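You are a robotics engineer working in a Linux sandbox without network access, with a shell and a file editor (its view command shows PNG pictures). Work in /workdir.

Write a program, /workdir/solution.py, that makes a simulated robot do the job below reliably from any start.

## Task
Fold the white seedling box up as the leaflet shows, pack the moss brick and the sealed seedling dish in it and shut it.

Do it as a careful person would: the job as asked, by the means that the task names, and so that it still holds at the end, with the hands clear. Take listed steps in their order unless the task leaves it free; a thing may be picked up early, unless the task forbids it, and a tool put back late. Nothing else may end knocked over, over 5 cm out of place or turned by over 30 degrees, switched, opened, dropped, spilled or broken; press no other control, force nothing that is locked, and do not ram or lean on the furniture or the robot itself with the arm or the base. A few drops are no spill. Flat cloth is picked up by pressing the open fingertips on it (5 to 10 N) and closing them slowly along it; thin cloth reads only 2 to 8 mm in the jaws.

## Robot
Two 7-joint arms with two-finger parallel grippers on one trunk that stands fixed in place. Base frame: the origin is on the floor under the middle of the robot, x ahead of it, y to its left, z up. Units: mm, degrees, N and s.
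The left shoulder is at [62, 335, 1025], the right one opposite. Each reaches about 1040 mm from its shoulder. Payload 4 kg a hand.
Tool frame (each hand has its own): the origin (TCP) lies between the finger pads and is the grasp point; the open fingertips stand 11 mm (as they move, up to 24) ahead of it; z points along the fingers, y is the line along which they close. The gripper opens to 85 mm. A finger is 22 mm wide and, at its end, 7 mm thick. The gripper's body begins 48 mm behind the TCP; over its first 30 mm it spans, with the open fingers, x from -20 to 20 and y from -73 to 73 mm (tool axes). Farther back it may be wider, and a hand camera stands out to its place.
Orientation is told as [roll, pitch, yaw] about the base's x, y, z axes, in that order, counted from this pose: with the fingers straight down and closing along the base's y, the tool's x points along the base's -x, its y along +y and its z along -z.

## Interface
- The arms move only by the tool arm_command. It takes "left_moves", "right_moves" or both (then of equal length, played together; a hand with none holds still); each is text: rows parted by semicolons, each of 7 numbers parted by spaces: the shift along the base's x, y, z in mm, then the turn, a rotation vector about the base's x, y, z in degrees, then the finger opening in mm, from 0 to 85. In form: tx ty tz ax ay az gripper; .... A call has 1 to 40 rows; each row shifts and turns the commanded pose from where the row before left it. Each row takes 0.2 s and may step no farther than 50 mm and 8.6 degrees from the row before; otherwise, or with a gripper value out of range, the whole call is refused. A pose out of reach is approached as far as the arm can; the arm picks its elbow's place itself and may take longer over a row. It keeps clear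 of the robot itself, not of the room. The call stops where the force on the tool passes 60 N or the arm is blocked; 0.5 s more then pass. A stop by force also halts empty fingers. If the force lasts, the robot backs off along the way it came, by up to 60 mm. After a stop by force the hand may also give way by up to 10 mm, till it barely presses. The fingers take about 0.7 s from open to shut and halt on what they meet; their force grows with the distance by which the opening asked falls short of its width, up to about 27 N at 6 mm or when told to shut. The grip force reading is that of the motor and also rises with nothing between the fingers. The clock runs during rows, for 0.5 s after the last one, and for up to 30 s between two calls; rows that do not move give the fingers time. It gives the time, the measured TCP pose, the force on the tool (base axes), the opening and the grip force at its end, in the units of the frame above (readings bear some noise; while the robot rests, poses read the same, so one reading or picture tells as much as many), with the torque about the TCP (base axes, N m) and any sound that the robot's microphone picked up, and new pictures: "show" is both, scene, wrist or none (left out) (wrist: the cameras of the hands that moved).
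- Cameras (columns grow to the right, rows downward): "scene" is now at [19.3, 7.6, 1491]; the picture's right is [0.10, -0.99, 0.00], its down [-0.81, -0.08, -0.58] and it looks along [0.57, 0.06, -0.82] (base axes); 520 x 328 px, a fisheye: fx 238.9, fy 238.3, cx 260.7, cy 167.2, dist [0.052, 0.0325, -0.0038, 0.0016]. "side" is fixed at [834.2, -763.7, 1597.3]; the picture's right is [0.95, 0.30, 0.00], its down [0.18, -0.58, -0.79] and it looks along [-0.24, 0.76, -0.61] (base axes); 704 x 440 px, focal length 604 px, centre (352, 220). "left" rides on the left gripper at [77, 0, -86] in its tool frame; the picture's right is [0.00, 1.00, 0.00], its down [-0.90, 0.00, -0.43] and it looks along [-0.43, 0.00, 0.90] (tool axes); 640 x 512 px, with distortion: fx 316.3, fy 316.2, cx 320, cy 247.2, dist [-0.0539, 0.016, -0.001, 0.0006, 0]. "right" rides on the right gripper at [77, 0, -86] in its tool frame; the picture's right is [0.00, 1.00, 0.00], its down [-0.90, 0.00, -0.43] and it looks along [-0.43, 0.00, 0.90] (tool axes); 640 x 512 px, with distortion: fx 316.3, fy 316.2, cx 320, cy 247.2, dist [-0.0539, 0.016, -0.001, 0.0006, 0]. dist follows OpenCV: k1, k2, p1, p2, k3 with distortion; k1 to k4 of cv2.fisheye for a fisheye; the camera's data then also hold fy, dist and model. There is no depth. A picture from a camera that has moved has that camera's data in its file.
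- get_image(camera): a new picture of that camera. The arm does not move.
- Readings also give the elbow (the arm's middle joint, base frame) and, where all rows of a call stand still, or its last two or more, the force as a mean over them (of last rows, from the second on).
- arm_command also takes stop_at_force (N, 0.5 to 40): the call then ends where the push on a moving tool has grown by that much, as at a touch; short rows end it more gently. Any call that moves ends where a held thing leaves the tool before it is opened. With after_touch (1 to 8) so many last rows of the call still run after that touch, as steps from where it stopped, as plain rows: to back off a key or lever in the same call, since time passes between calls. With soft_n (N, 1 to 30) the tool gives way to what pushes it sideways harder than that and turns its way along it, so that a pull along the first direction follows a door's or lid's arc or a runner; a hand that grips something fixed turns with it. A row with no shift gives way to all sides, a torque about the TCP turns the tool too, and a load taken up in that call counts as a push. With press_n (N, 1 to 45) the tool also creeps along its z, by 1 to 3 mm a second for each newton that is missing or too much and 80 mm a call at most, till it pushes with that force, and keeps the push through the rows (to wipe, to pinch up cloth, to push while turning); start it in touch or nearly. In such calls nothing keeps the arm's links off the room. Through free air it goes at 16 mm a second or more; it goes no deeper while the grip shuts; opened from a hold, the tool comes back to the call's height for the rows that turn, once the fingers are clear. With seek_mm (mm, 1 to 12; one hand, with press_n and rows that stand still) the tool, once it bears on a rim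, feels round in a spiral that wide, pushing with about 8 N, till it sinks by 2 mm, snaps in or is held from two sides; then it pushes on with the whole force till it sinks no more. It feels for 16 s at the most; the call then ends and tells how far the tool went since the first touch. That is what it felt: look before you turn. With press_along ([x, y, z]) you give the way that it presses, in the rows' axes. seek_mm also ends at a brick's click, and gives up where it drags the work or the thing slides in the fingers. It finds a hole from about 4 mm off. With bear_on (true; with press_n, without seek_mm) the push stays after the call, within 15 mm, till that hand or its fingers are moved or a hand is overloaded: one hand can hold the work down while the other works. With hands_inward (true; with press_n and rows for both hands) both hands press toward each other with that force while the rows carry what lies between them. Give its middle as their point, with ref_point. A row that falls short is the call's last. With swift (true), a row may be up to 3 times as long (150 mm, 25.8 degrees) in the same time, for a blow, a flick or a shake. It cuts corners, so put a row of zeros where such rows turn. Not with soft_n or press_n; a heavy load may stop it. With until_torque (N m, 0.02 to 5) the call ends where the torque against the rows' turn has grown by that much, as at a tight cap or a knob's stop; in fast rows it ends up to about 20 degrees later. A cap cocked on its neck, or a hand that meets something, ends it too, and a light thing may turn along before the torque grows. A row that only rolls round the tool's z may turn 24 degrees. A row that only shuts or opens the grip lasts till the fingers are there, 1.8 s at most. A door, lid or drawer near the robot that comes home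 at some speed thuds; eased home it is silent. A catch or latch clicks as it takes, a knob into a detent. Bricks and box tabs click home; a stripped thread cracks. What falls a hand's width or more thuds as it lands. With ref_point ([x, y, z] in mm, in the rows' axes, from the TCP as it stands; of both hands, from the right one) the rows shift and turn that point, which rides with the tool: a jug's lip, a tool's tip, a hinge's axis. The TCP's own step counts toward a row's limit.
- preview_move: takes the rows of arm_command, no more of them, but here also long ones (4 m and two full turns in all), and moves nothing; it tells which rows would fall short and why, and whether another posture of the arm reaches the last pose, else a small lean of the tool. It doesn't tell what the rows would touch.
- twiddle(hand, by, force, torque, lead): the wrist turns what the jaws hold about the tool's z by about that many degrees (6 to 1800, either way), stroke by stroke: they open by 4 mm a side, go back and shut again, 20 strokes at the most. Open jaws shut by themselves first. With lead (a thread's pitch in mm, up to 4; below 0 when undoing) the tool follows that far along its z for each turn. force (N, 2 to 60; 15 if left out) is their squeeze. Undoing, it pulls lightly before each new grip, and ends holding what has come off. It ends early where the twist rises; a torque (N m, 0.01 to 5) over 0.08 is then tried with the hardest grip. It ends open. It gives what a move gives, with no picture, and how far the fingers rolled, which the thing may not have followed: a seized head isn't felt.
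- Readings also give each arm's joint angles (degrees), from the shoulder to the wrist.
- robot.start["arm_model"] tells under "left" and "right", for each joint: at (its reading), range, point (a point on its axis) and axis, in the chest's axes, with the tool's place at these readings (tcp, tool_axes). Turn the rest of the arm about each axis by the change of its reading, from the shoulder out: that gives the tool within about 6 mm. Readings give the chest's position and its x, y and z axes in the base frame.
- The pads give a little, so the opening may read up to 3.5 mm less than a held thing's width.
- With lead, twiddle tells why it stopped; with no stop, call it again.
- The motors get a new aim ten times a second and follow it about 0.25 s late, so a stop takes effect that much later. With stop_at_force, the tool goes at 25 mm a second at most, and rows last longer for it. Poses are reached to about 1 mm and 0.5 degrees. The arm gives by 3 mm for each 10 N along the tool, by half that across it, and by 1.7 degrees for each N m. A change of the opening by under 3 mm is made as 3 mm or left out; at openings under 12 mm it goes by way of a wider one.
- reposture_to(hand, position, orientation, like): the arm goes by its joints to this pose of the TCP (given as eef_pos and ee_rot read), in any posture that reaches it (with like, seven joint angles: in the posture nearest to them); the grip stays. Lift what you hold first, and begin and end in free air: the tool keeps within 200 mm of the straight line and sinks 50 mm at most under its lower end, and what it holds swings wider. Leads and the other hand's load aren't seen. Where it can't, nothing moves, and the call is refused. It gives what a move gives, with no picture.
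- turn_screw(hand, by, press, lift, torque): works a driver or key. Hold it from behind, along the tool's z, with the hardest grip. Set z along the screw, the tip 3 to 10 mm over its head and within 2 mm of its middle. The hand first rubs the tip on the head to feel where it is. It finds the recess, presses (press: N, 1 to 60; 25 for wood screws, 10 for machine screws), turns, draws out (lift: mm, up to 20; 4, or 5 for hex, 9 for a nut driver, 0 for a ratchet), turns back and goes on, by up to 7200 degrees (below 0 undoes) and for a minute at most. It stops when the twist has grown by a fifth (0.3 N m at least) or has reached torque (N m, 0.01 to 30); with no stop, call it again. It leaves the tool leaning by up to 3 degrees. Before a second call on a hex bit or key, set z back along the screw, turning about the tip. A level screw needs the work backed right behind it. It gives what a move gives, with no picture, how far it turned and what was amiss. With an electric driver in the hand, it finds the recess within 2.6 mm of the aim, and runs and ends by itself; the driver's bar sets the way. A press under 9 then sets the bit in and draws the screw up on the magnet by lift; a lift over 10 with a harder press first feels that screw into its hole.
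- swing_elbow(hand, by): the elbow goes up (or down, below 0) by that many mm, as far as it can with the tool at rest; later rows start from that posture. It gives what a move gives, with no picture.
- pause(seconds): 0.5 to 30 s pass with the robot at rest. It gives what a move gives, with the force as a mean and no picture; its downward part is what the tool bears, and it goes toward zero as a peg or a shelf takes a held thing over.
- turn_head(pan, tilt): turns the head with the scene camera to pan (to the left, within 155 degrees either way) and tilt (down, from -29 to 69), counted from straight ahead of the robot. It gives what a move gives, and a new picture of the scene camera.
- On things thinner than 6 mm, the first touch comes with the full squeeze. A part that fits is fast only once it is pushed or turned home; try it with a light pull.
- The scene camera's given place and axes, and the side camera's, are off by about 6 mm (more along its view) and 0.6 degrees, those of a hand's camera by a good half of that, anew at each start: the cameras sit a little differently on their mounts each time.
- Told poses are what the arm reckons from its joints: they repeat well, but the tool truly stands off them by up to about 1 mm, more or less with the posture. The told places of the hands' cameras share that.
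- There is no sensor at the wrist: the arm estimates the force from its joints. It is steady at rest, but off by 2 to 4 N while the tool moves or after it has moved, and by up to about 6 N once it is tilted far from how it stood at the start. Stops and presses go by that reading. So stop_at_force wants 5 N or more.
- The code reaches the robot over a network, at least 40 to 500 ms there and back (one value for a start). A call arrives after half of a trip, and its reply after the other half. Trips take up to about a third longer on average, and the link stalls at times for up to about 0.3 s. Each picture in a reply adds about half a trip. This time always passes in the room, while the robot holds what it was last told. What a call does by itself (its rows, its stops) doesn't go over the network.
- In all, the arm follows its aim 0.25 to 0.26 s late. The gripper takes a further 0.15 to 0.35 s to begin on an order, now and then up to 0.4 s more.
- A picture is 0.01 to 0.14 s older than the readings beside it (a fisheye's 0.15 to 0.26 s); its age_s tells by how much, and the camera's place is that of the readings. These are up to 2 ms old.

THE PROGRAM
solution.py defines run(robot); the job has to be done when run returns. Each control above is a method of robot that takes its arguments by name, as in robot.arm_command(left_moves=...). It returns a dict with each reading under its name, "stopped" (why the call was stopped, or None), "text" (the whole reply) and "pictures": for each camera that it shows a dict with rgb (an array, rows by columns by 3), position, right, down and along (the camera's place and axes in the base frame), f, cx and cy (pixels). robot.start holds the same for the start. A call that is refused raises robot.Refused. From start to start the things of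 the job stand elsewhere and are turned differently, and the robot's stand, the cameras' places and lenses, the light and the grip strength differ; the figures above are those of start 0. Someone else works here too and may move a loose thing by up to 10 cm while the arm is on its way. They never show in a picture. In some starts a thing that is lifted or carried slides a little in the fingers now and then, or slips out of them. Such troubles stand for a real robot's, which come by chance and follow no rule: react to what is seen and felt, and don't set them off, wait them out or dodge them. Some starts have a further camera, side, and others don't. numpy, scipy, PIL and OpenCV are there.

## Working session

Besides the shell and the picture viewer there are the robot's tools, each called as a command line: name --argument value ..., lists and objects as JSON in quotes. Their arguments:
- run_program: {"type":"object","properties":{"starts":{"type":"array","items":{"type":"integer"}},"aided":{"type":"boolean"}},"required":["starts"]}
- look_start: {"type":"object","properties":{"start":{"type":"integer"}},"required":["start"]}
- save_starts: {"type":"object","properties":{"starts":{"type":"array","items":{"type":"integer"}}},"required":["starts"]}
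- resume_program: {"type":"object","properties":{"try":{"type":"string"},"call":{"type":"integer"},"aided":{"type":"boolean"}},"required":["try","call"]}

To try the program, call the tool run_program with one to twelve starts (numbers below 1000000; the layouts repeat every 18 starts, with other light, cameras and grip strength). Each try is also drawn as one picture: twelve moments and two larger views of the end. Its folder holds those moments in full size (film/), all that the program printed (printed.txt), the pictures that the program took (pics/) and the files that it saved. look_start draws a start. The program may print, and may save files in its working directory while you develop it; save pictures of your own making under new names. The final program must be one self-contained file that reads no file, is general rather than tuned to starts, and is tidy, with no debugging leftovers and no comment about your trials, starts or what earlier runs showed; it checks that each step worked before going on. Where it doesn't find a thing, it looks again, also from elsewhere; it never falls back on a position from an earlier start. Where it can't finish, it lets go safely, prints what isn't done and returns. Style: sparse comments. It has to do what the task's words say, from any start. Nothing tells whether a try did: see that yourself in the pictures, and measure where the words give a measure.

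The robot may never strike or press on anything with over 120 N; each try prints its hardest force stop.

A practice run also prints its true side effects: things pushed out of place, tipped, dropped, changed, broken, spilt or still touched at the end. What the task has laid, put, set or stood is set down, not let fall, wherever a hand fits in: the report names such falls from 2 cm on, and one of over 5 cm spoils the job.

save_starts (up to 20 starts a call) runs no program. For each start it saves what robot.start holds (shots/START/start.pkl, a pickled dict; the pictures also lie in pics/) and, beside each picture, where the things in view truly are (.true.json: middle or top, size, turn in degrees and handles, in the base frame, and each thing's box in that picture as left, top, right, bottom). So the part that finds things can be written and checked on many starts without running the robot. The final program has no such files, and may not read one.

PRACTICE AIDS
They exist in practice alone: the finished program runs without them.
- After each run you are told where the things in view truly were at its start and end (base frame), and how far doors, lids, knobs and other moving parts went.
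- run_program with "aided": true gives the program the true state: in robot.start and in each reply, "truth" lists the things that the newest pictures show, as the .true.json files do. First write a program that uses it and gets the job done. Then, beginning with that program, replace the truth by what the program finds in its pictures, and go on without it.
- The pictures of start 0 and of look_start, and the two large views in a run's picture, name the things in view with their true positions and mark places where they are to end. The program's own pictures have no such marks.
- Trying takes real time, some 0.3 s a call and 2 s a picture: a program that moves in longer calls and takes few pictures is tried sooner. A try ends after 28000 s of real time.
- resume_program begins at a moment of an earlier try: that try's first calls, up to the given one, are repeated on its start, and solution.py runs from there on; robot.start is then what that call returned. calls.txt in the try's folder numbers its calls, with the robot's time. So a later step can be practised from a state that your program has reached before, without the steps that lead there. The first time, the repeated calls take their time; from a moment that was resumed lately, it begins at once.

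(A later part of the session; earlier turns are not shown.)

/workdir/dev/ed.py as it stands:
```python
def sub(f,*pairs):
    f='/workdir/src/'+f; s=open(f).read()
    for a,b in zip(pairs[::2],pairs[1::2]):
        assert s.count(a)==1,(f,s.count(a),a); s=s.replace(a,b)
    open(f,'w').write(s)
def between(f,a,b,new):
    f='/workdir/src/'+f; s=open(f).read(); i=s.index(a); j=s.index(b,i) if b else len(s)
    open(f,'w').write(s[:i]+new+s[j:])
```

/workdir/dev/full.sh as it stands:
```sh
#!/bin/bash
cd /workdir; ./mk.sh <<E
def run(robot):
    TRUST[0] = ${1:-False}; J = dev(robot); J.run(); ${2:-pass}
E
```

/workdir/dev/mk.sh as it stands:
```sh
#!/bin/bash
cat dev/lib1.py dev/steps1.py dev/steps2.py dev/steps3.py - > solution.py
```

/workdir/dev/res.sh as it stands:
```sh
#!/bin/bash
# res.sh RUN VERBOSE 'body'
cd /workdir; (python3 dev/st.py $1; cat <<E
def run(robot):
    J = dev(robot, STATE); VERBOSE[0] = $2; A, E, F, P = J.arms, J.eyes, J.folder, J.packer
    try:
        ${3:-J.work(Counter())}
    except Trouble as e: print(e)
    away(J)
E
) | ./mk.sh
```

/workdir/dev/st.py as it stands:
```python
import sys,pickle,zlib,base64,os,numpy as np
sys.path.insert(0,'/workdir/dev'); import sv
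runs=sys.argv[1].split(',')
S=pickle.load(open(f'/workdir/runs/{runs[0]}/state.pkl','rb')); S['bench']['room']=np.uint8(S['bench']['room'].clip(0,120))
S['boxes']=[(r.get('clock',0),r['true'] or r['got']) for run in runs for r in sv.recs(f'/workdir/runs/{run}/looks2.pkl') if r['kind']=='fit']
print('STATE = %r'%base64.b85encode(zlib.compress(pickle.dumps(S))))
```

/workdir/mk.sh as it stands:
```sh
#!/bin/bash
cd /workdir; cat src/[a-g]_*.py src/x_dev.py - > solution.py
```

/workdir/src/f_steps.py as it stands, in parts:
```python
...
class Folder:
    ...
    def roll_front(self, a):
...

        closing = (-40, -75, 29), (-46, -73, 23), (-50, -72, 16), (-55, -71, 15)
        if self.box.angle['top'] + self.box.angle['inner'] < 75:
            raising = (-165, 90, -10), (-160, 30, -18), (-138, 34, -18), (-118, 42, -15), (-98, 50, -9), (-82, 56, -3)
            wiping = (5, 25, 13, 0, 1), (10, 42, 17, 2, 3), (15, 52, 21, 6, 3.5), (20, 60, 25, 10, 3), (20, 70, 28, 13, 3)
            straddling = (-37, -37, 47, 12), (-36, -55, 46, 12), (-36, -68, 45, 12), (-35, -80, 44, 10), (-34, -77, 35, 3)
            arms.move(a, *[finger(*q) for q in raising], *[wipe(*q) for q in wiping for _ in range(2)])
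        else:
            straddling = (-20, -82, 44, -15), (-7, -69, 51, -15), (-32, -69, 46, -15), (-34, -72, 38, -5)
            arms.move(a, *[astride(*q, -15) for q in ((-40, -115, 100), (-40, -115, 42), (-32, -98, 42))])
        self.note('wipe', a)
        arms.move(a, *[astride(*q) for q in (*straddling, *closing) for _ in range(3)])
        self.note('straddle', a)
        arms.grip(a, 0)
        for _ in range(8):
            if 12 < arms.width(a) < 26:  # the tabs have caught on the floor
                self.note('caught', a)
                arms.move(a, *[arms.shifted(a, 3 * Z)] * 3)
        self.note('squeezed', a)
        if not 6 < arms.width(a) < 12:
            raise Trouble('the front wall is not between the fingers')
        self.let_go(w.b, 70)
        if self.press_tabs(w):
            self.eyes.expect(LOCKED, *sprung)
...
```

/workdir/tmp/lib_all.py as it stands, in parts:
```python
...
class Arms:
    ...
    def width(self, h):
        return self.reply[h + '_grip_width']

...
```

resume_program --try "runs/141_start37" --call 60 --aided true

```text
start 37: the program ran to its end; ended at 253 s after 44 calls; force stops 0; side effects: none; picture: runs/145_start37/film.png
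truly, at the start (base frame, mm): white seedling box middle [604.0, 85.0, 741.0], turned 77.0 degrees; moss brick middle [793.0, -36.0, 748.0], turned -151.0 degrees; white seedling box inside top [602.0, 86.0, 743.0], turned 77.0 degrees; sealed seedling dish middle [669.0, -187.0, 748.0], turned -65.0 degrees; white seedling box right lid wing middle [457.0, 218.0, 741.0], turned to 0.0 degrees (shut 90.0, open 0.0); white seedling box right back ear middle [542.0, 209.0, 741.0], turned to 0.0 degrees (shut 90.0, open 0.0); white seedling box lid middle [438.0, 122.0, 741.0], turned to -0.0 degrees (shut 90.0, open 0.0); white seedling box back wall middle [518.0, 104.0, 741.0], turned to -0.0 degrees (shut 90.0, open 0.0); white seedling box right side middle [627.0, 190.0, 741.0], turned to 0.0 degrees (shut 90.0, open 0.0); white seedling box lid flap middle [363.0, 139.0, 741.0], turned to 0.0 degrees (shut 90.0, open 0.0); white seedling box left lid wing middle [415.0, 28.0, 741.0], turned to 0.0 degrees (shut 90.0, open 0.0); white seedling box right front ear middle [714.0, 170.0, 741.0], turned to -0.0 degrees (shut 90.0, open 0.0); white seedling box left back ear middle [496.0, 0.0, 741.0], turned to 0.0 degrees (shut 90.0, open 0.0); white seedling box front wall middle [689.0, 66.0, 741.0], turned to -0.0 degrees (shut 90.0, open 0.0); white seedling box left side middle [580.0, -19.0, 741.0], turned to 0.0 degrees (shut 90.0, open 0.0); white seedling box wall top middle [712.0, 61.0, 741.0], turned to -0.0 degrees (shut 90.0, open 0.0)
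truly, at the end (base frame, mm): white seedling box middle [548.0, 135.0, 741.0], turned -85.0 degrees; moss brick middle [793.0, -36.0, 748.0], turned -151.0 degrees; white seedling box inside top [550.0, 135.0, 743.0], turned -85.0 degrees; sealed seedling dish middle [669.0, -187.0, 748.0], turned -65.0 degrees; white seedling box right side middle [556.0, 50.0, 762.0], turned to 92.2 degrees (shut 90.0, open 0.0); white seedling box right front ear middle [489.0, 69.0, 761.0], turned to 86.6 degrees (shut 90.0, open 0.0); white seedling box right back ear middle [618.0, 78.0, 761.0], turned to 87.0 degrees (shut 90.0, open 0.0); white seedling box left side middle [541.0, 220.0, 762.0], turned to 92.2 degrees (shut 90.0, open 0.0); white seedling box front wall middle [461.0, 127.0, 742.0], turned to 0.2 degrees (shut 90.0, open 0.0); white seedling box back wall middle [635.0, 143.0, 742.0], turned to 0.0 degrees (shut 90.0, open 0.0); white seedling box left back ear middle [607.0, 203.0, 761.0], turned to 86.7 degrees (shut 90.0, open 0.0); white seedling box left front ear middle [478.0, 189.0, 761.0], turned to 86.5 degrees (shut 90.0, open 0.0); white seedling box wall top middle [437.0, 125.0, 742.0], turned to -0.0 degrees (shut 90.0, open 0.0); white seedling box inner wall middle [414.0, 123.0, 742.0], turned to -0.0 degrees (shut 90.0, open 0.0); white seedling box lid middle [717.0, 150.0, 742.0], turned to -0.0 degrees (shut 90.0, open 0.0); white seedling box right lid wing middle [728.0, 53.0, 742.0], turned to 0.0 degrees (shut 90.0, open 0.0)
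truly, parts that move: white seedling box right lid wing turns from 90 (shut) to 0 (open) degrees: 0 at the start, 0 to 0 on the way, 0 at the end; white seedling box right back ear turns from 90 (shut) to 0 (open) degrees: 0 at the start, -41.3 to 113 on the way, 87 at the end; white seedling box lid turns from 90 (shut) to 0 (open) degrees: -0 at the start, -0.1 to -0 on the way, -0 at the end; white seedling box back wall turns from 90 (shut) to 0 (open) degrees: -0 at the start, -0 to 0.2 on the way, 0 at the end; white seedling box right side turns from 90 (shut) to 0 (open) degrees: 0 at the start, 0 to 92.2 on the way, 92.2 at the end; white seedling box lid flap turns from 90 (shut) to 0 (open) degrees: 0 at the start, 0 to 0 on the way, 0 at the end; white seedling box left lid wing turns from 90 (shut) to 0 (open) degrees: 0 at the start, 0 to 0.2 on the way, 0.2 at the end; white seedling box right front ear turns from 90 (shut) to 0 (open) degrees: -0 at the start, -41.3 to 107.8 on the way, 86.6 at the end
  4 @544,133,-85 lbe -43 lfe -43 ls 94 rbe -41 rfe -41 rs 91
   10 before arc r [117.9 100.1   5.1] [ 1.7 -0.   2. ] g 0.0 rbe -25
   12 after arc r [47.1 65.5 24.4] [ 0.1  0.9 -0.1] g 0.0 rbe 113 rs 89
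   15 before arc r [118.6 -99.6   4.3] [ 0.3 -0.4  1.2] g 0.0 @546,130,-85 rbe 87 rfe -21 rs 82
   17 after arc r [ 46.9 -63.4  23.6] [ 0.1 -0.9  0.7] g 0.0 rfe 108
  22 rfe 87 rs 92
  29 @547,132,-85 
   31 before arc l [-118.5  100.2    5.4] [-1.2 -1.4  0.9] g 0.0 lbe -25
   33 after arc l [-46.9  64.3  23.9] [-0.4  1.3 -0.1] g 0.0 lbe 112 ls 89
   36 before arc l [-118.4 -100.     4.7] [-1.5 -1.1 -0.3] g 0.0 @548,134,-85 lbe 87 lfe -21 ls 82
   38 after arc l [-46.9 -63.9  23.6] [-0.4 -2.  -0.3] g 0.0 lfe 110 ls 84
  43 lfe 86 ls 92
```

```bash
cd /workdir; dev/full.sh True
```

```text
(no output)
```

run_program --starts '[42,38]' --aided true

```text
start 42: the program ran to its end; ended at 814 s after 255 calls; force stops 0; side effects: none; picture: runs/146_start42/film.png
truly, at the start (base frame, mm): white seedling box middle [493.0, 127.0, 741.0], turned 106.0 degrees; moss brick middle [702.0, -97.0, 748.0], turned 62.0 degrees; white seedling box inside top [491.0, 127.0, 743.0], turned 106.0 degrees; sealed seedling dish middle [393.0, -163.0, 748.0], turned -93.0 degrees; white seedling box right side middle [463.0, 230.0, 741.0], turned to 0.0 degrees (shut 90.0, open 0.0); white seedling box right front ear middle [549.0, 255.0, 741.0], turned to -0.0 degrees (shut 90.0, open 0.0); white seedling box front wall middle [577.0, 152.0, 741.0], turned to -0.0 degrees (shut 90.0, open 0.0); white seedling box right back ear middle [380.0, 206.0, 741.0], turned to 0.0 degrees (shut 90.0, open 0.0); white seedling box wall top middle [600.0, 158.0, 741.0], turned to -0.0 degrees (shut 90.0, open 0.0); white seedling box inner wall middle [622.0, 165.0, 741.0], turned to 0.0 degrees (shut 90.0, open 0.0); white seedling box back wall middle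 [409.0, 103.0, 741.0], turned to -0.0 degrees (shut 90.0, open 0.0); white seedling box right lid wing middle [301.0, 173.0, 741.0], turned to 0.0 degrees (shut 90.0, open 0.0); white seedling box left side middle [523.0, 24.0, 741.0], turned to 0.0 degrees (shut 90.0, open 0.0); white seedling box left front ear middle [608.0, 49.0, 741.0], turned to -0.0 degrees (shut 90.0, open 0.0); white seedling box lid middle [330.0, 80.0, 741.0], turned to -0.0 degrees (shut 90.0, open 0.0); white seedling box left back ear middle [439.0, 1.0, 741.0], turned to 0.0 degrees (shut 90.0, open 0.0)
truly, at the end (base frame, mm): white seedling box middle [526.0, 85.0, 741.0], turned -86.0 degrees; moss brick middle [702.0, -97.0, 748.0], turned 62.0 degrees; white seedling box inside top [528.0, 85.0, 743.0], turned -86.0 degrees; sealed seedling dish middle [393.0, -163.0, 748.0], turned -93.0 degrees; orange float middle [405.0, -470.0, 773.0], turned 90.0 degrees; red vent plug middle [445.0, -400.0, 750.0], turned 90.0 degrees; red vent plug middle [445.0, -335.0, 750.0], turned 90.0 degrees; black gauge tube middle [475.0, -470.0, 762.0], turned 90.0 degrees; clear dome middle [605.0, -390.0, 790.0], turned -90.0 degrees; white seedling box left side middle [520.0, 170.0, 762.0], turned to 91.6 degrees (shut 90.0, open 0.0); white seedling box left front ear middle [458.0, 140.0, 761.0], turned to 88.3 degrees (shut 90.0, open 0.0); green water tray middle [525.0, -640.0, 757.0], turned -90.0 degrees; white seedling box inner wall middle [450.0, 79.0, 791.0], turned to 76.8 degrees (shut 90.0, open 0.0); white seedling box left back ear middle [586.0, 152.0, 761.0], turned to 86.5 degrees (shut 90.0, open 0.0); white seedling box wall top middle [434.0, 77.0, 777.0], turned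 to 18.2 degrees (shut 90.0, open 0.0); white seedling box front wall middle [447.0, 79.0, 758.0], turned to 52.3 degrees (shut 90.0, open 0.0)
truly, parts that move: white seedling box right side turns from 90 (shut) to 0 (open) degrees: 0 at the start, 0 to 160.3 on the way, 91.7 at the end; white seedling box right front ear turns from 90 (shut) to 0 (open) degrees: -0 at the start, -77.7 to 108.6 on the way, 88.3 at the end; white seedling box front wall turns from 90 (shut) to 0 (open) degrees: -0 at the start, -0 to 90.8 on the way, 52.3 at the end; white seedling box right back ear turns from 90 (shut) to 0 (open) degrees: 0 at the start, -77.7 to 114.3 on the way, 86.6 at the end; white seedling box wall top turns from 90 (shut) to 0 (open) degrees: -0 at the start, -0 to 41.5 on the way, 18.2 at the end; white seedling box inner wall turns from 90 (shut) to 0 (open) degrees: 0 at the start, 0 to 137.7 on the way, 76.8 at the end; white seedling box back wall turns from 90 (shut) to 0 (open) degrees: -0 at the start, -0 to 0.5 on the way, 0 at the end; white seedling box right lid wing turns from 90 (shut) to 0 (open) degrees: 0 at the start, 0 to 0 on the way, 0 at the end
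survey [492.8 127.6 106.3] [-0.2  0.6  0.3] [0. 5.] [1. 3.]
18 fold_side l
  34 @494,126,106 lbe -43 lfe -43 ls 94
44 fold_side r
  60 @521,88,-85 ls 92 rbe -44 rfe -44 rs 94
60 fold_ears r
  77 @523,85,-85 rbe 87 rfe 86 rs 92
77 fold_ears l
  94 @524,90,-85 lbe 87 lfe 86
94 raise_front r
  112 @526,89,-85 FRO 33 INN 29 TOP 3
112 roll_front r
Setback: the front wall is not between the fingers
  STOP 130 stopped in row 2 (left hand): the held thing left the tool; the commanded pose is now the 
  142 @526,87,-86 FRO 52 INN 77 TOP 20
142 roll_front r
  150  | {'TOP': (30, 20)}
Setback: the front wall is not between the fingers
  STOP 157 stopped in row 2 (left hand): the held thing left the tool; the commanded pose is now the 
  169 TOP 17 | {'TOP': (27, 17), 'INN': (67, 77)}
169 roll_front r
  172  | {'TOP': (28, 17), 'INN': (67, 77)}
  177  | {'TOP': (31, 17)}
Setback: the front wall is not between the fingers
  STOP 184 stopped in row 3 (left hand): the held thing left the tool; the commanded pose is now the 
196 roll_front r
  199  | {'TOP': (27, 18)}
  204  | {'TOP': (30, 18)}
Setback: the front wall is not between the fingers
  STOP 211 stopped in row 3 (left hand): the held thing left the tool; the commanded pose is now the 
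  223 @526,85,-86 
223 roll_front r
  226  | {'TOP': (27, 18)}
  231  | {'TOP': (30, 18)}
Setback: the front wall is not between the fingers
  STOP 238 stopped in row 3 (left hand): the held thing left the tool; the commanded pose is now the 
Not done: lock the front wall, raise the back wall, fold in the right wing, fold in the left wing, fold in the flap, pack the moss brick, pack the seedling dish, shut the lid

start 38: the program ran to its end; ended at 685 s after 296 calls; force stops 0; side effects: none; picture: runs/146_start38/film.png
truly, at the start (base frame, mm): white seedling box middle [450.0, -210.0, 741.0], turned -100.0 degrees; moss brick middle [593.0, -421.0, 748.0], turned 22.0 degrees; white seedling box inside top [452.0, -211.0, 743.0], turned -100.0 degrees; sealed seedling dish middle [388.0, -416.0, 748.0], turned 162.0 degrees; clear dome middle [555.0, -590.0, 790.0], turned -90.0 degrees; white seedling box left front ear middle [380.0, -90.0, 741.0], turned to -0.0 degrees (shut 90.0, open 0.0); white seedling box left side middle [468.0, -105.0, 741.0], turned to 0.0 degrees (shut 90.0, open 0.0); red vent plug middle [395.0, -535.0, 750.0], turned 90.0 degrees; red vent plug middle [395.0, -600.0, 750.0], turned 90.0 degrees; black gauge tube middle [425.0, -670.0, 762.0], turned 90.0 degrees; white seedling box wall top middle [340.0, -192.0, 741.0], turned to -0.0 degrees (shut 90.0, open 0.0); white seedling box front wall middle [364.0, -196.0, 741.0], turned to -0.0 degrees (shut 90.0, open 0.0); white seedling box inner wall middle [317.0, -188.0, 741.0], turned to 0.0 degrees (shut 90.0, open 0.0); orange float middle [355.0, -670.0, 773.0], turned 90.0 degrees; white seedling box left back ear middle [553.0, -120.0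, 741.0], turned to 0.0 degrees (shut 90.0, open 0.0); white seedling box back wall middle [536.0, -225.0, 741.0], turned to -0.0 degrees (shut 90.0, open 0.0)
truly, at the end (base frame, mm): white seedling box middle [497.0, -217.0, 741.0], turned -34.0 degrees; moss brick middle [474.0, -199.0, 751.0], turned -33.0 degrees; white seedling box inside top [498.0, -215.0, 743.0], turned -34.0 degrees; sealed seedling dish middle [531.0, -238.0, 751.0], turned 168.0 degrees; white seedling box wall top middle [461.0, -269.0, 782.0], turned to 91.4 degrees (shut 90.0, open 0.0); white seedling box front wall middle [459.0, -272.0, 762.0], turned to 89.3 degrees (shut 90.0, open 0.0); white seedling box lid flap middle [466.0, -262.0, 766.0], turned to 85.8 degrees (shut 90.0, open 0.0); white seedling box right front ear middle [511.0, -303.0, 762.0], turned to 89.5 degrees (shut 90.0, open 0.0); white seedling box inner wall middle [463.0, -266.0, 762.0], turned to 87.7 degrees (shut 90.0, open 0.0); white seedling box left front ear middle [411.0, -235.0, 761.0], turned to 89.5 degrees (shut 90.0, open 0.0); red vent plug middle [395.0, -535.0, 750.0], turned 90.0 degrees; white seedling box lid middle [501.0, -211.0, 782.0], turned to 93.4 degrees (shut 90.0, open 0.0); white seedling box right lid wing middle [566.0, -258.0, 767.0], turned to 98.1 degrees (shut 90.0, open 0.0); white seedling box right side middle [568.0, -265.0, 762.0], turned to 90.4 degrees (shut 90.0, open 0.0); clear dome middle [555.0, -590.0, 790.0], turned -90.0 degrees; white seedling box left lid wing middle [434.0, -168.0, 767.0], turned to 98.4 degrees (shut 90.0, open 0.0)
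truly, parts that move: white seedling box left front ear turns from 90 (shut) to 0 (open) degrees: -0 at the start, -76.9 to 108.9 on the way, 89.5 at the end; white seedling box left side turns from 90 (shut) to 0 (open) degrees: 0 at the start, 0 to 160.1 on the way, 91.6 at the end; white seedling box wall top turns from 90 (shut) to 0 (open) degrees: -0 at the start, -0 to 95.6 on the way, 91.4 at the end; white seedling box front wall turns from 90 (shut) to 0 (open) degrees: -0 at the start, -0.2 to 90.8 on the way, 89.3 at the end; white seedling box inner wall turns from 90 (shut) to 0 (open) degrees: 0 at the start, 0 to 138.3 on the way, 87.7 at the end; white seedling box left back ear turns from 90 (shut) to 0 (open) degrees: 0 at the start, -76.9 to 112.7 on the way, 89.4 at the end; white seedling box back wall turns from 90 (shut) to 0 (open) degrees: -0 at the start, -1 to 90.6 on the way, 87 at the end; white seedling box right side turns from 90 (shut) to 0 (open) degrees: 0 at the start, 0 to 159.4 on the way, 90.4 at the end
survey [ 449.4 -210.2  -99.6] [-0.6 -0.2  0.4] [1. 1.] [2. 0.]
18 fold_side l
  34 @451,-210,-100 lbe -43 lfe -43 ls 94
44 fold_side r
  61 @514,-215,-35 ls 92 rbe -41 rfe -41 rs 94
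61 fold_ears r
  78 @519,-221,-36 rbe 87 rfe 86
78 fold_ears l
  95 @519,-219,-36 lbe 87 lfe 87
95 raise_front r
  113 @520,-221,-36 FRO 37 INN 29 rs 91 TOP 2
113 roll_front r
  !! 136 heard: click, click
  145 @523,-226,-34 FRO 89 INN 86 lfe 90 rfe 90 TOP 93
155 raise_back r
  169 @471,-263,-35 BAC 35
169 fold_wing r
  185 @472,-265,-35 rw 98
185 fold_wing l
  201 lw 99
201 fold_flap l
  217 FLA 45
217 set_tray_down r
233 pack 
   right 24.0 -34.86775611959101 0
   236 moss brick [ 594.  -418.5   22. ] 0.80 off [1.  2.5] 0 z 8
  241  | off [ 7.1 -3.1  0. ]
   249 moss brick [ 478.6 -192.2  146. ] 0.55 off [1.6 1.8] 0 z 11
249 pack 
   right 140.0 144.6924278067046 0
   252 seedling dish [ 387.5 -415.     0. ] 1.00 off [-0.5  1. ] 18 z 8
   265 seedling dish [ 532.7 -233.2    0. ] 0.85 off [-0.3  0.8] 14 z 11
265 shut_lid r
  291 @497,-217,-34 BAC 87 FLA 86 lbe 89 LID 93 rbe 89
The box is folded, packed and shut.
```

```bash
cd /workdir; dev/res.sh 146_start42 3 "F.roll_front('right')"
```

```text
(no output)
```

resume_program --try "runs/146_start42" --call 112 --aided true

```text
start 42: the program ran to its end; ended at 376 s after 52 calls; force stops 0; side effects: none; picture: runs/147_start42/film.png
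truly, at the start (base frame, mm): white seedling box middle [493.0, 127.0, 741.0], turned 106.0 degrees; moss brick middle [702.0, -97.0, 748.0], turned 62.0 degrees; white seedling box inside top [491.0, 127.0, 743.0], turned 106.0 degrees; sealed seedling dish middle [393.0, -163.0, 748.0], turned -93.0 degrees; white seedling box right side middle [463.0, 230.0, 741.0], turned to 0.0 degrees (shut 90.0, open 0.0); white seedling box right front ear middle [549.0, 255.0, 741.0], turned to -0.0 degrees (shut 90.0, open 0.0); white seedling box front wall middle [577.0, 152.0, 741.0], turned to -0.0 degrees (shut 90.0, open 0.0); white seedling box right back ear middle [380.0, 206.0, 741.0], turned to 0.0 degrees (shut 90.0, open 0.0); white seedling box wall top middle [600.0, 158.0, 741.0], turned to -0.0 degrees (shut 90.0, open 0.0); white seedling box inner wall middle [622.0, 165.0, 741.0], turned to 0.0 degrees (shut 90.0, open 0.0); white seedling box back wall middle [409.0, 103.0, 741.0], turned to -0.0 degrees (shut 90.0, open 0.0); white seedling box right lid wing middle [301.0, 173.0, 741.0], turned to 0.0 degrees (shut 90.0, open 0.0); white seedling box left side middle [523.0, 24.0, 741.0], turned to 0.0 degrees (shut 90.0, open 0.0); white seedling box left front ear middle [608.0, 49.0, 741.0], turned to -0.0 degrees (shut 90.0, open 0.0); white seedling box lid middle [330.0, 80.0, 741.0], turned to -0.0 degrees (shut 90.0, open 0.0); white seedling box left back ear middle [439.0, 1.0, 741.0], turned to 0.0 degrees (shut 90.0, open 0.0)
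truly, at the end (base frame, mm): white seedling box middle [524.0, 88.0, 742.0], turned -85.0 degrees; moss brick middle [702.0, -97.0, 748.0], turned 62.0 degrees; white seedling box inside top [526.0, 88.0, 743.0], turned -85.0 degrees; sealed seedling dish middle [393.0, -163.0, 748.0], turned -93.0 degrees; white seedling box right front ear middle [466.0, 22.0, 761.0], turned to 89.5 degrees (shut 90.0, open 0.0); white seedling box wall top middle [461.0, 82.0, 782.0], turned to 92.3 degrees (shut 90.0, open 0.0); white seedling box left side middle [517.0, 173.0, 762.0], turned to 91.5 degrees (shut 90.0, open 0.0); white seedling box right side middle [532.0, 2.0, 762.0], turned to 91.6 degrees (shut 90.0, open 0.0); white seedling box inner wall middle [465.0, 83.0, 762.0], turned to 86.7 degrees (shut 90.0, open 0.0); white seedling box front wall middle [458.0, 82.0, 762.0], turned to 89.3 degrees (shut 90.0, open 0.0); white seedling box left back ear middle [583.0, 156.0, 761.0], turned to 86.5 degrees (shut 90.0, open 0.0); white seedling box right back ear middle [594.0, 31.0, 761.0], turned to 86.6 degrees (shut 90.0, open 0.0); white seedling box back wall middle [611.0, 95.0, 742.0], turned to -0.1 degrees (shut 90.0, open 0.0); white seedling box left lid wing middle [687.0, 199.0, 742.0], turned to 0.0 degrees (shut 90.0, open 0.0); white seedling box lid middle [693.0, 102.0, 742.0], turned to 0.1 degrees (shut 90.0, open 0.0); white seedling box right lid wing middle [704.0, 5.0, 742.0], turned to 0.0 degrees (shut 90.0, open 0.0)
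truly, parts that move: white seedling box right side turns from 90 (shut) to 0 (open) degrees: 0 at the start, 0 to 160.3 on the way, 91.6 at the end; white seedling box right front ear turns from 90 (shut) to 0 (open) degrees: -0 at the start, -77.7 to 108.6 on the way, 89.5 at the end; white seedling box front wall turns from 90 (shut) to 0 (open) degrees: -0 at the start, -0 to 90.8 on the way, 89.3 at the end; white seedling box right back ear turns from 90 (shut) to 0 (open) degrees: 0 at the start, -77.7 to 114.3 on the way, 86.6 at the end; white seedling box wall top turns from 90 (shut) to 0 (open) degrees: -0 at the start, -0 to 94 on the way, 92.3 at the end; white seedling box inner wall turns from 90 (shut) to 0 (open) degrees: 0 at the start, 0 to 137.1 on the way, 86.7 at the end; white seedling box back wall turns from 90 (shut) to 0 (open) degrees: -0 at the start, -0.3 to 0.3 on the way, -0.1 at the end; white seedling box right lid wing turns from 90 (shut) to 0 (open) degrees: 0 at the start, 0 to 0 on the way, 0 at the end
  4 @526,89,-85 FRO 33 INN 29 lbe 87 lfe 87 ls 91 rbe 87 rfe 87 rs 91 TOP 3
   13 wipe () r [ 25.7 -37.7  53.8] [ 0.9 -2.2  4.9] g 0.0 FRO 91 INN 67 lfe 90 rfe 90 TOP 19
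  STOP 14 stopped in row 25 (right hand): the held thing left the tool; the commanded pose is now th
   18 straddle () r [ 27.2 -57.6  20.8] [-1.8  8.4  3.3] g 18.5 INN 137
   22 caught () r [ 27.3 -59.   20.3] [-1.5  6.9  2.9] g 16.1 INN 133 TOP 30
   26 caught () r [ 27.5 -60.8  20. ] [-1.4  5.3 -0.5] g 12.7 INN 127 TOP 46
   30 squeezed () r [ 27.5 -62.5  19.8] [-2.5  5.1 -6.5] g 9.6 INN 123 TOP 56
  !! 35 heard: click, click
   38 press () r [ 26.2 -63.5   8.4] [ 8.3 -7.6 29.2] g 9.6 @525,87,-85 INN 87 TOP 94
   42 press () r [ 25.2 -63.5   6.1] [-2.4  1.5  2.7] g 9.6 
   46 eased () l [-54.3 -60.2  43.5] [2.4 0.7 5.5] g 0.0
```

```bash
cd /workdir; sed -n 112,133p runs/146_start42/calls.txt | tr '\n' ';'; echo; sed -n 142,160p runs/146_start42/calls.txt | tr '\n' ';'; dev/res.sh 146_start42 3 "print(robot.start['stopped'], A.width('right')); F.note('x','right'); F.note('x','left')"
```

```text
112 310.0 s get_image;113 318.5 s arm_command;114 318.7 s get_image;115 319.0 s get_image;116 320.5 s arm_command;117 324.9 s arm_command;118 326.7 s arm_command;119 327.0 s get_image;120 327.3 s get_image;121 332.3 s arm_command;122 338.6 s arm_command;123 340.8 s arm_command;124 342.1 s arm_command;125 343.4 s arm_command;126 344.7 s arm_command;127 346.8 s arm_command;128 349.0 s arm_command;129 355.1 s arm_command;130 356.1 s arm_command;131 357.6 s arm_command;132 361.9 s arm_command;133 365.5 s arm_command;
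142 394.1 s arm_command;143 423.0 s arm_command;144 423.2 s get_image;145 423.5 s get_image;146 424.9 s arm_command;147 429.3 s arm_command;148 431.2 s arm_command;149 431.4 s get_image;150 431.7 s get_image;151 434.6 s arm_command;152 440.3 s arm_command;153 441.6 s arm_command;154 443.7 s arm_command;155 446.0 s arm_command;156 448.4 s arm_command;157 449.4 s arm_command;158 451.0 s arm_command;159 455.2 s arm_command;160 458.9 s arm_command;
```

resume_program --try "runs/146_start42" --call 123 --aided true

```text
start 42: the program ran to its end; ended at 346 s after 8 calls; force stops 0; side effects: seedling box is still touched; seedling box front is still touched; seedling box inner is still touched; picture: runs/148_start42/film.png
truly, at the start (base frame, mm): white seedling box middle [493.0, 127.0, 741.0], turned 106.0 degrees; moss brick middle [702.0, -97.0, 748.0], turned 62.0 degrees; white seedling box inside top [491.0, 127.0, 743.0], turned 106.0 degrees; sealed seedling dish middle [393.0, -163.0, 748.0], turned -93.0 degrees; white seedling box right side middle [463.0, 230.0, 741.0], turned to 0.0 degrees (shut 90.0, open 0.0); white seedling box right front ear middle [549.0, 255.0, 741.0], turned to -0.0 degrees (shut 90.0, open 0.0); white seedling box front wall middle [577.0, 152.0, 741.0], turned to -0.0 degrees (shut 90.0, open 0.0); white seedling box right back ear middle [380.0, 206.0, 741.0], turned to 0.0 degrees (shut 90.0, open 0.0); white seedling box wall top middle [600.0, 158.0, 741.0], turned to -0.0 degrees (shut 90.0, open 0.0); white seedling box inner wall middle [622.0, 165.0, 741.0], turned to 0.0 degrees (shut 90.0, open 0.0); white seedling box back wall middle [409.0, 103.0, 741.0], turned to -0.0 degrees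 (shut 90.0, open 0.0); white seedling box right lid wing middle [301.0, 173.0, 741.0], turned to 0.0 degrees (shut 90.0, open 0.0); white seedling box left side middle [523.0, 24.0, 741.0], turned to 0.0 degrees (shut 90.0, open 0.0); white seedling box left front ear middle [608.0, 49.0, 741.0], turned to -0.0 degrees (shut 90.0, open 0.0); white seedling box lid middle [330.0, 80.0, 741.0], turned to -0.0 degrees (shut 90.0, open 0.0); white seedling box left back ear middle [439.0, 1.0, 741.0], turned to 0.0 degrees (shut 90.0, open 0.0)
truly, at the end (base frame, mm): white seedling box middle [526.0, 88.0, 741.0], turned -85.0 degrees; moss brick middle [702.0, -97.0, 748.0], turned 62.0 degrees; white seedling box inside top [528.0, 88.0, 743.0], turned -85.0 degrees; sealed seedling dish middle [393.0, -163.0, 748.0], turned -93.0 degrees; white seedling box right front ear middle [468.0, 23.0, 761.0], turned to 90.1 degrees (shut 90.0, open 0.0); white seedling box wall top middle [463.0, 83.0, 785.0], turned to 46.7 degrees (shut 90.0, open 0.0); white seedling box inner wall middle [467.0, 83.0, 767.0], turned to 126.9 degrees (shut 90.0, open 0.0); white seedling box front wall middle [460.0, 83.0, 762.0], turned to 90.8 degrees (shut 90.0, open 0.0); white seedling box left back ear middle [586.0, 156.0, 761.0], turned to 86.6 degrees (shut 90.0, open 0.0); white seedling box back wall middle [613.0, 95.0, 741.0], turned to 0.2 degrees (shut 90.0, open 0.0); white seedling box left side middle [519.0, 174.0, 762.0], turned to 91.0 degrees (shut 90.0, open 0.0); white seedling box right side middle [533.0, 2.0, 762.0], turned to 91.2 degrees (shut 90.0, open 0.0); white seedling box right back ear middle [596.0, 31.0, 761.0], turned to 86.7 degrees (shut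 90.0, open 0.0); white seedling box lid middle [695.0, 102.0, 742.0], turned to -0.0 degrees (shut 90.0, open 0.0); white seedling box left lid wing middle [690.0, 199.0, 742.0], turned to 0.0 degrees (shut 90.0, open 0.0); white seedling box right lid wing middle [705.0, 5.0, 742.0], turned to 0.0 degrees (shut 90.0, open 0.0)
truly, parts that move: white seedling box right side turns from 90 (shut) to 0 (open) degrees: 0 at the start, 0 to 91.2 on the way, 91.2 at the end; white seedling box right front ear turns from 90 (shut) to 0 (open) degrees: -0 at the start, -0 to 90.3 on the way, 90.1 at the end; white seedling box front wall turns from 90 (shut) to 0 (open) degrees: -0 at the start, -0 to 90.8 on the way, 90.8 at the end; white seedling box right back ear turns from 90 (shut) to 0 (open) degrees: 0 at the start, 0 to 86.7 on the way, 86.7 at the end; white seedling box wall top turns from 90 (shut) to 0 (open) degrees: -0 at the start, -0 to 46.7 on the way, 46.7 at the end; white seedling box inner wall turns from 90 (shut) to 0 (open) degrees: 0 at the start, 0 to 137.7 on the way, 126.9 at the end; white seedling box back wall turns from 90 (shut) to 0 (open) degrees: -0 at the start, -0 to 0.2 on the way, 0.2 at the end; white seedling box right lid wing turns from 90 (shut) to 0 (open) degrees: 0 at the start, 0 to 0 on the way, 0 at the end
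None 15.1
   4 x () r [ 25.7 -60.3  21.8] [-1.1  5.7  2.4] g 15.1 @526,88,-85 FRO 91 INN 132 lbe 87 lfe 90 ls 91 rbe 87 rfe 90 rs 91 TOP 32
   7 x (lfe) l [-20.   15.3   6.4] [-7.4 -2.6 34.4] g 26.5 TOP 34
```

resume_program --try "runs/146_start42" --call 126 --aided true

```text
start 42: the program ran to its end; ended at 350 s after 8 calls; force stops 0; side effects: seedling box is still touched; seedling box front is still touched; seedling box inner is still touched; picture: runs/149_start42/film.png
truly, at the start (base frame, mm): white seedling box middle [493.0, 127.0, 741.0], turned 106.0 degrees; moss brick middle [702.0, -97.0, 748.0], turned 62.0 degrees; white seedling box inside top [491.0, 127.0, 743.0], turned 106.0 degrees; sealed seedling dish middle [393.0, -163.0, 748.0], turned -93.0 degrees; white seedling box right side middle [463.0, 230.0, 741.0], turned to 0.0 degrees (shut 90.0, open 0.0); white seedling box right front ear middle [549.0, 255.0, 741.0], turned to -0.0 degrees (shut 90.0, open 0.0); white seedling box front wall middle [577.0, 152.0, 741.0], turned to -0.0 degrees (shut 90.0, open 0.0); white seedling box right back ear middle [380.0, 206.0, 741.0], turned to 0.0 degrees (shut 90.0, open 0.0); white seedling box wall top middle [600.0, 158.0, 741.0], turned to -0.0 degrees (shut 90.0, open 0.0); white seedling box inner wall middle [622.0, 165.0, 741.0], turned to 0.0 degrees (shut 90.0, open 0.0); white seedling box back wall middle [409.0, 103.0, 741.0], turned to -0.0 degrees (shut 90.0, open 0.0); white seedling box right lid wing middle [301.0, 173.0, 741.0], turned to 0.0 degrees (shut 90.0, open 0.0); white seedling box left side middle [523.0, 24.0, 741.0], turned to 0.0 degrees (shut 90.0, open 0.0); white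 seedling box left front ear middle [608.0, 49.0, 741.0], turned to -0.0 degrees (shut 90.0, open 0.0); white seedling box lid middle [330.0, 80.0, 741.0], turned to -0.0 degrees (shut 90.0, open 0.0); white seedling box left back ear middle [439.0, 1.0, 741.0], turned to 0.0 degrees (shut 90.0, open 0.0)
truly, at the end (base frame, mm): white seedling box middle [526.0, 86.0, 741.0], turned -85.0 degrees; white seedling box inside top [527.0, 87.0, 743.0], turned -85.0 degrees; sealed seedling dish middle [393.0, -163.0, 748.0], turned -93.0 degrees; white seedling box right front ear middle [468.0, 21.0, 761.0], turned to 89.9 degrees (shut 90.0, open 0.0); white seedling box wall top middle [463.0, 81.0, 784.0], turned to 56.9 degrees (shut 90.0, open 0.0); white seedling box inner wall middle [466.0, 82.0, 766.0], turned to 122.1 degrees (shut 90.0, open 0.0); white seedling box front wall middle [460.0, 81.0, 762.0], turned to 90.7 degrees (shut 90.0, open 0.0); white seedling box left back ear middle [585.0, 154.0, 761.0], turned to 86.6 degrees (shut 90.0, open 0.0); white seedling box back wall middle [613.0, 93.0, 742.0], turned to 0.5 degrees (shut 90.0, open 0.0); white seedling box left side middle [519.0, 172.0, 762.0], turned to 91.3 degrees (shut 90.0, open 0.0); white seedling box right side middle [533.0, 1.0, 762.0], turned to 91.4 degrees (shut 90.0, open 0.0); white seedling box right back ear middle [595.0, 29.0, 761.0], turned to 86.7 degrees (shut 90.0, open 0.0); white seedling box lid middle [694.0, 100.0, 742.0], turned to -0.1 degrees (shut 90.0, open 0.0); white seedling box left lid wing middle [689.0, 197.0, 742.0], turned to 0.0 degrees (shut 90.0, open 0.0); white seedling box right lid wing middle [705.0, 3.0, 742.0], turned to 0.0 degrees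 (shut 90.0, open 0.0); white seedling box lid flap middle [772.0, 106.0, 743.0], turned to -0.0 degrees (shut 90.0, open 0.0)
truly, parts that move: white seedling box right side turns from 90 (shut) to 0 (open) degrees: 0 at the start, 0 to 91.4 on the way, 91.4 at the end; white seedling box right front ear turns from 90 (shut) to 0 (open) degrees: -0 at the start, -0 to 90.2 on the way, 89.9 at the end; white seedling box front wall turns from 90 (shut) to 0 (open) degrees: -0 at the start, -0 to 90.8 on the way, 90.7 at the end; white seedling box right back ear turns from 90 (shut) to 0 (open) degrees: 0 at the start, 0 to 86.7 on the way, 86.7 at the end; white seedling box wall top turns from 90 (shut) to 0 (open) degrees: -0 at the start, -0 to 56.9 on the way, 56.9 at the end; white seedling box inner wall turns from 90 (shut) to 0 (open) degrees: 0 at the start, 0 to 134.1 on the way, 122.1 at the end; white seedling box back wall turns from 90 (shut) to 0 (open) degrees: -0 at the start, -0 to 0.5 on the way, 0.5 at the end; white seedling box right lid wing turns from 90 (shut) to 0 (open) degrees: 0 at the start, 0 to 0 on the way, 0 at the end
None 12.0
   4 x () r [ 26.6 -62.1  22.1] [ -2.1   5.8 -11.3] g 12.0 @526,87,-86 FRO 91 INN 126 lbe 87 lfe 90 ls 91 rbe 87 rfe 90 rs 91 TOP 48
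   7 x (lfe) l [-20.3  14.4   6.5] [-6.3 -3.8 34.7] g 26.5 TOP 52
```

```bash
cd /workdir; grep -l -E "TOP (39|40|41)" runs/*/printed.txt | tail -12 | while read f; do echo $f $(grep -E "FRO 5[0-9].*TOP (39|40|41)" $f | head -1 | cut -c1-120); done
python3 - <<'E'
import sys; sys.path.insert(0,'dev')
from ed import *
sub('f_steps.py', "if 12 < arms.width(a) < 26:", "if 12 <= arms.width(a) < 26:",
 "straddling = (-20, -82, 44, -15), (-7, -69, 51, -15), (-32, -69, 46, -15), (-34, -72, 38, -5)",
 "straddling = (-20, -82, 48, -18), (-7, -70, 56, -22), (-33, -70, 51, -22), (-35, -72, 39, -7)")
E
dev/res.sh 146_start42 2 "F.roll_front('right')"
```

```text
runs/024_start13/printed.txt
runs/035_start13/printed.txt
runs/039_start13/printed.txt
runs/071_start13/printed.txt
runs/075_start13/printed.txt
runs/108_start33/printed.txt
runs/110_start33/printed.txt
runs/111_start33/printed.txt
runs/123_start22/printed.txt 54 @502,34,-40 FRO 52 INN 76 TOP 39 | ERR the box is not as expected | off [-6.3 -4.1 0.5] | {'FRO': (89, 52), 'TOP'
runs/124_start22/printed.txt 16 end r [ 62.8 -60.9 95. ] [-0. -0.6 1. ] g 35.8 @498,27,-39 FRO 52 INN 76 TOP 40
runs/127_start22/printed.txt 4 @502,34,-40 FRO 52 INN 76 lbe 87 lfe 88 ls 92 rbe 87 rfe 88 rs 92 TOP 39
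runs/140_start37/printed.txt
```

resume_program --try "runs/146_start42" --call 142 --aided true

```text
start 42: the program ran to its end; ended at 449 s after 33 calls; force stops 0; side effects: none; picture: runs/150_start42/film.png
truly, at the start (base frame, mm): white seedling box middle [493.0, 127.0, 741.0], turned 106.0 degrees; moss brick middle [702.0, -97.0, 748.0], turned 62.0 degrees; white seedling box inside top [491.0, 127.0, 743.0], turned 106.0 degrees; sealed seedling dish middle [393.0, -163.0, 748.0], turned -93.0 degrees; white seedling box right side middle [463.0, 230.0, 741.0], turned to 0.0 degrees (shut 90.0, open 0.0); white seedling box right front ear middle [549.0, 255.0, 741.0], turned to -0.0 degrees (shut 90.0, open 0.0); white seedling box front wall middle [577.0, 152.0, 741.0], turned to -0.0 degrees (shut 90.0, open 0.0); white seedling box right back ear middle [380.0, 206.0, 741.0], turned to 0.0 degrees (shut 90.0, open 0.0); white seedling box wall top middle [600.0, 158.0, 741.0], turned to -0.0 degrees (shut 90.0, open 0.0); white seedling box inner wall middle [622.0, 165.0, 741.0], turned to 0.0 degrees (shut 90.0, open 0.0); white seedling box back wall middle [409.0, 103.0, 741.0], turned to -0.0 degrees (shut 90.0, open 0.0); white seedling box right lid wing middle [301.0, 173.0, 741.0], turned to 0.0 degrees (shut 90.0, open 0.0); white seedling box left side middle [523.0, 24.0, 741.0], turned to 0.0 degrees (shut 90.0, open 0.0); white seedling box left front ear middle [608.0, 49.0, 741.0], turned to -0.0 degrees (shut 90.0, open 0.0); white seedling box lid middle [330.0, 80.0, 741.0], turned to -0.0 degrees (shut 90.0, open 0.0); white seedling box left back ear middle [439.0, 1.0, 741.0], turned to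 0.0 degrees (shut 90.0, open 0.0)
truly, at the end (base frame, mm): white seedling box middle [525.0, 86.0, 742.0], turned -85.0 degrees; moss brick middle [702.0, -97.0, 748.0], turned 62.0 degrees; white seedling box inside top [527.0, 86.0, 743.0], turned -85.0 degrees; sealed seedling dish middle [393.0, -163.0, 748.0], turned -93.0 degrees; white seedling box right front ear middle [467.0, 21.0, 761.0], turned to 89.5 degrees (shut 90.0, open 0.0); white seedling box wall top middle [462.0, 81.0, 782.0], turned to 92.7 degrees (shut 90.0, open 0.0); white seedling box left side middle [518.0, 172.0, 762.0], turned to 91.6 degrees (shut 90.0, open 0.0); white seedling box right side middle [532.0, 0.0, 762.0], turned to 91.7 degrees (shut 90.0, open 0.0); white seedling box front wall middle [459.0, 80.0, 762.0], turned to 89.3 degrees (shut 90.0, open 0.0); white seedling box inner wall middle [466.0, 81.0, 762.0], turned to 86.3 degrees (shut 90.0, open 0.0); white seedling box left back ear middle [584.0, 154.0, 761.0], turned to 86.5 degrees (shut 90.0, open 0.0); white seedling box right back ear middle [595.0, 29.0, 761.0], turned to 86.6 degrees (shut 90.0, open 0.0); white seedling box back wall middle [612.0, 93.0, 742.0], turned to -0.0 degrees (shut 90.0, open 0.0); white seedling box left lid wing middle [688.0, 197.0, 742.0], turned to 0.1 degrees (shut 90.0, open 0.0); white seedling box right lid wing middle [705.0, 4.0, 742.0], turned to 0.0 degrees (shut 90.0, open 0.0); white seedling box lid middle [694.0, 100.0, 741.0], turned to 0.0 degrees (shut 90.0, open 0.0)
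truly, parts that move: white seedling box right side turns from 90 (shut) to 0 (open) degrees: 0 at the start, 0 to 91.7 on the way, 91.7 at the end; white seedling box right front ear turns from 90 (shut) to 0 (open) degrees: -0 at the start, -0 to 90.2 on the way, 89.5 at the end; white seedling box front wall turns from 90 (shut) to 0 (open) degrees: -0 at the start, -0 to 90.8 on the way, 89.3 at the end; white seedling box right back ear turns from 90 (shut) to 0 (open) degrees: 0 at the start, 0 to 86.7 on the way, 86.6 at the end; white seedling box wall top turns from 90 (shut) to 0 (open) degrees: -0 at the start, -0 to 94.4 on the way, 92.7 at the end; white seedling box inner wall turns from 90 (shut) to 0 (open) degrees: 0 at the start, 0 to 134.1 on the way, 86.3 at the end; white seedling box back wall turns from 90 (shut) to 0 (open) degrees: -0 at the start, -0.4 to 0.5 on the way, -0 at the end; white seedling box right lid wing turns from 90 (shut) to 0 (open) degrees: 0 at the start, 0 to 0 on the way, 0 at the end
  4 @526,87,-86 FRO 52 INN 77 lbe 86 lfe 88 ls 91 rbe 87 rfe 88 rs 91 TOP 20
   11 wipe r [ 28.  -65.9  38. ] [-0.9  0.3  1.3] g 66.0 
   13 straddle r [ 27.5 -60.1  19.8] [-0.9  4.6  0.2] g 17.2 FRO 91 INN 131 lfe 90 rfe 90 TOP 32
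   15 caught r [ 27.6 -60.8  19.5] [-0.9  5.9  1.7] g 12.0 INN 128 TOP 45
   17 squeezed r [ 27.5 -61.9  19.6] [-2.4  5.6 -5.1] g 9.6 INN 124 TOP 54
  !! 22 heard: click, click
   23 press r [ 26.  -62.5   6.8] [ 7.5 -7.9 28.6] g 9.6 @526,85,-85 INN 86 TOP 94
   25 press r [ 25.7 -62.4   5.9] [-1.  -0.7  1.8] g 9.6 
   27 eased l [-54.2 -61.   43.9] [ 2.5 -0.3  5.9] g 0.0
```

```bash
cd /workdir; ls runs/127_start22 runs/123_start22; wc -l runs/12[347]_start22/calls.txt; head -3 runs/127_start22/calls.txt; cat runs/127_start22/printed.txt | cut -c1-150 | head; grep -n -i "repeat\|resum" runs/127_start22/*.txt | head -3
```

```text
runs/123_start22:
calls.txt
film
film.png
looks2.pkl
pics
printed.txt
solution.py
state.pkl

runs/127_start22:
calls.txt
film
film.png
looks2.pkl
pics
printed.txt
solution.py
state.pkl
  167 runs/123_start22/calls.txt
  169 runs/124_start22/calls.txt
  203 runs/127_start22/calls.txt
  539 total
1 8.3 s arm_command
2 14.1 s reposture_to
3 18.6 s reposture_to
   4 @502,34,-40 FRO 52 INN 76 lbe 87 lfe 88 ls 92 rbe 87 rfe 88 rs 92 TOP 39
   11 wipe r [ 28.  -66.4  37.9] [ 0.4 -0.8  0.7] g 65.9 
   13 straddle r [ 28.1 -61.6  19.5] [0.8 2.3 1.4] g 16.3 @503,32,-40 FRO 89 INN 115 TOP 50
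   15 squeezed r [ 28.2 -64.4  19.1] [ 0.8 -3.1  0.8] g 9.3 INN 122 TOP 56
   21 press r [ 28.8 -62.6  18. ] [  1.5 -14.3  45.2] g 9.3 INN 110 TOP 70
   23 press r [ 29.  -62.7  17.8] [ 4.9 -1.1  2.7] g 9.3 
   26 eased r [ 27.9 -63.2  16.5] [ 0.7 -1.6  0.4] g 14.1 @505,33,-40 INN 106 TOP 73
  !! 27 heard: click, click
   29 press r [ 28.4 -62.6  14.9] [ -0.  -14.3  46.2] g 9.6 INN 87 TOP 94
   31 press r [ 28.4 -62.9  14.9] [2.5 0.5 1.9] g 9.6 
```

```bash
cd /workdir; tail -3 runs/123_start22/calls.txt; sed -n 165,170p runs/127_start22/calls.txt; dev/res.sh 123_start22 2 "F.roll_front('right')"
```

```text
165 398.3 s get_image
166 398.6 s get_image
167 402.4 s turn_head
165 398.3 s get_image
166 398.6 s get_image
167 398.9 s get_image
168 402.4 s arm_command
169 402.6 s get_image
170 402.9 s get_image
```

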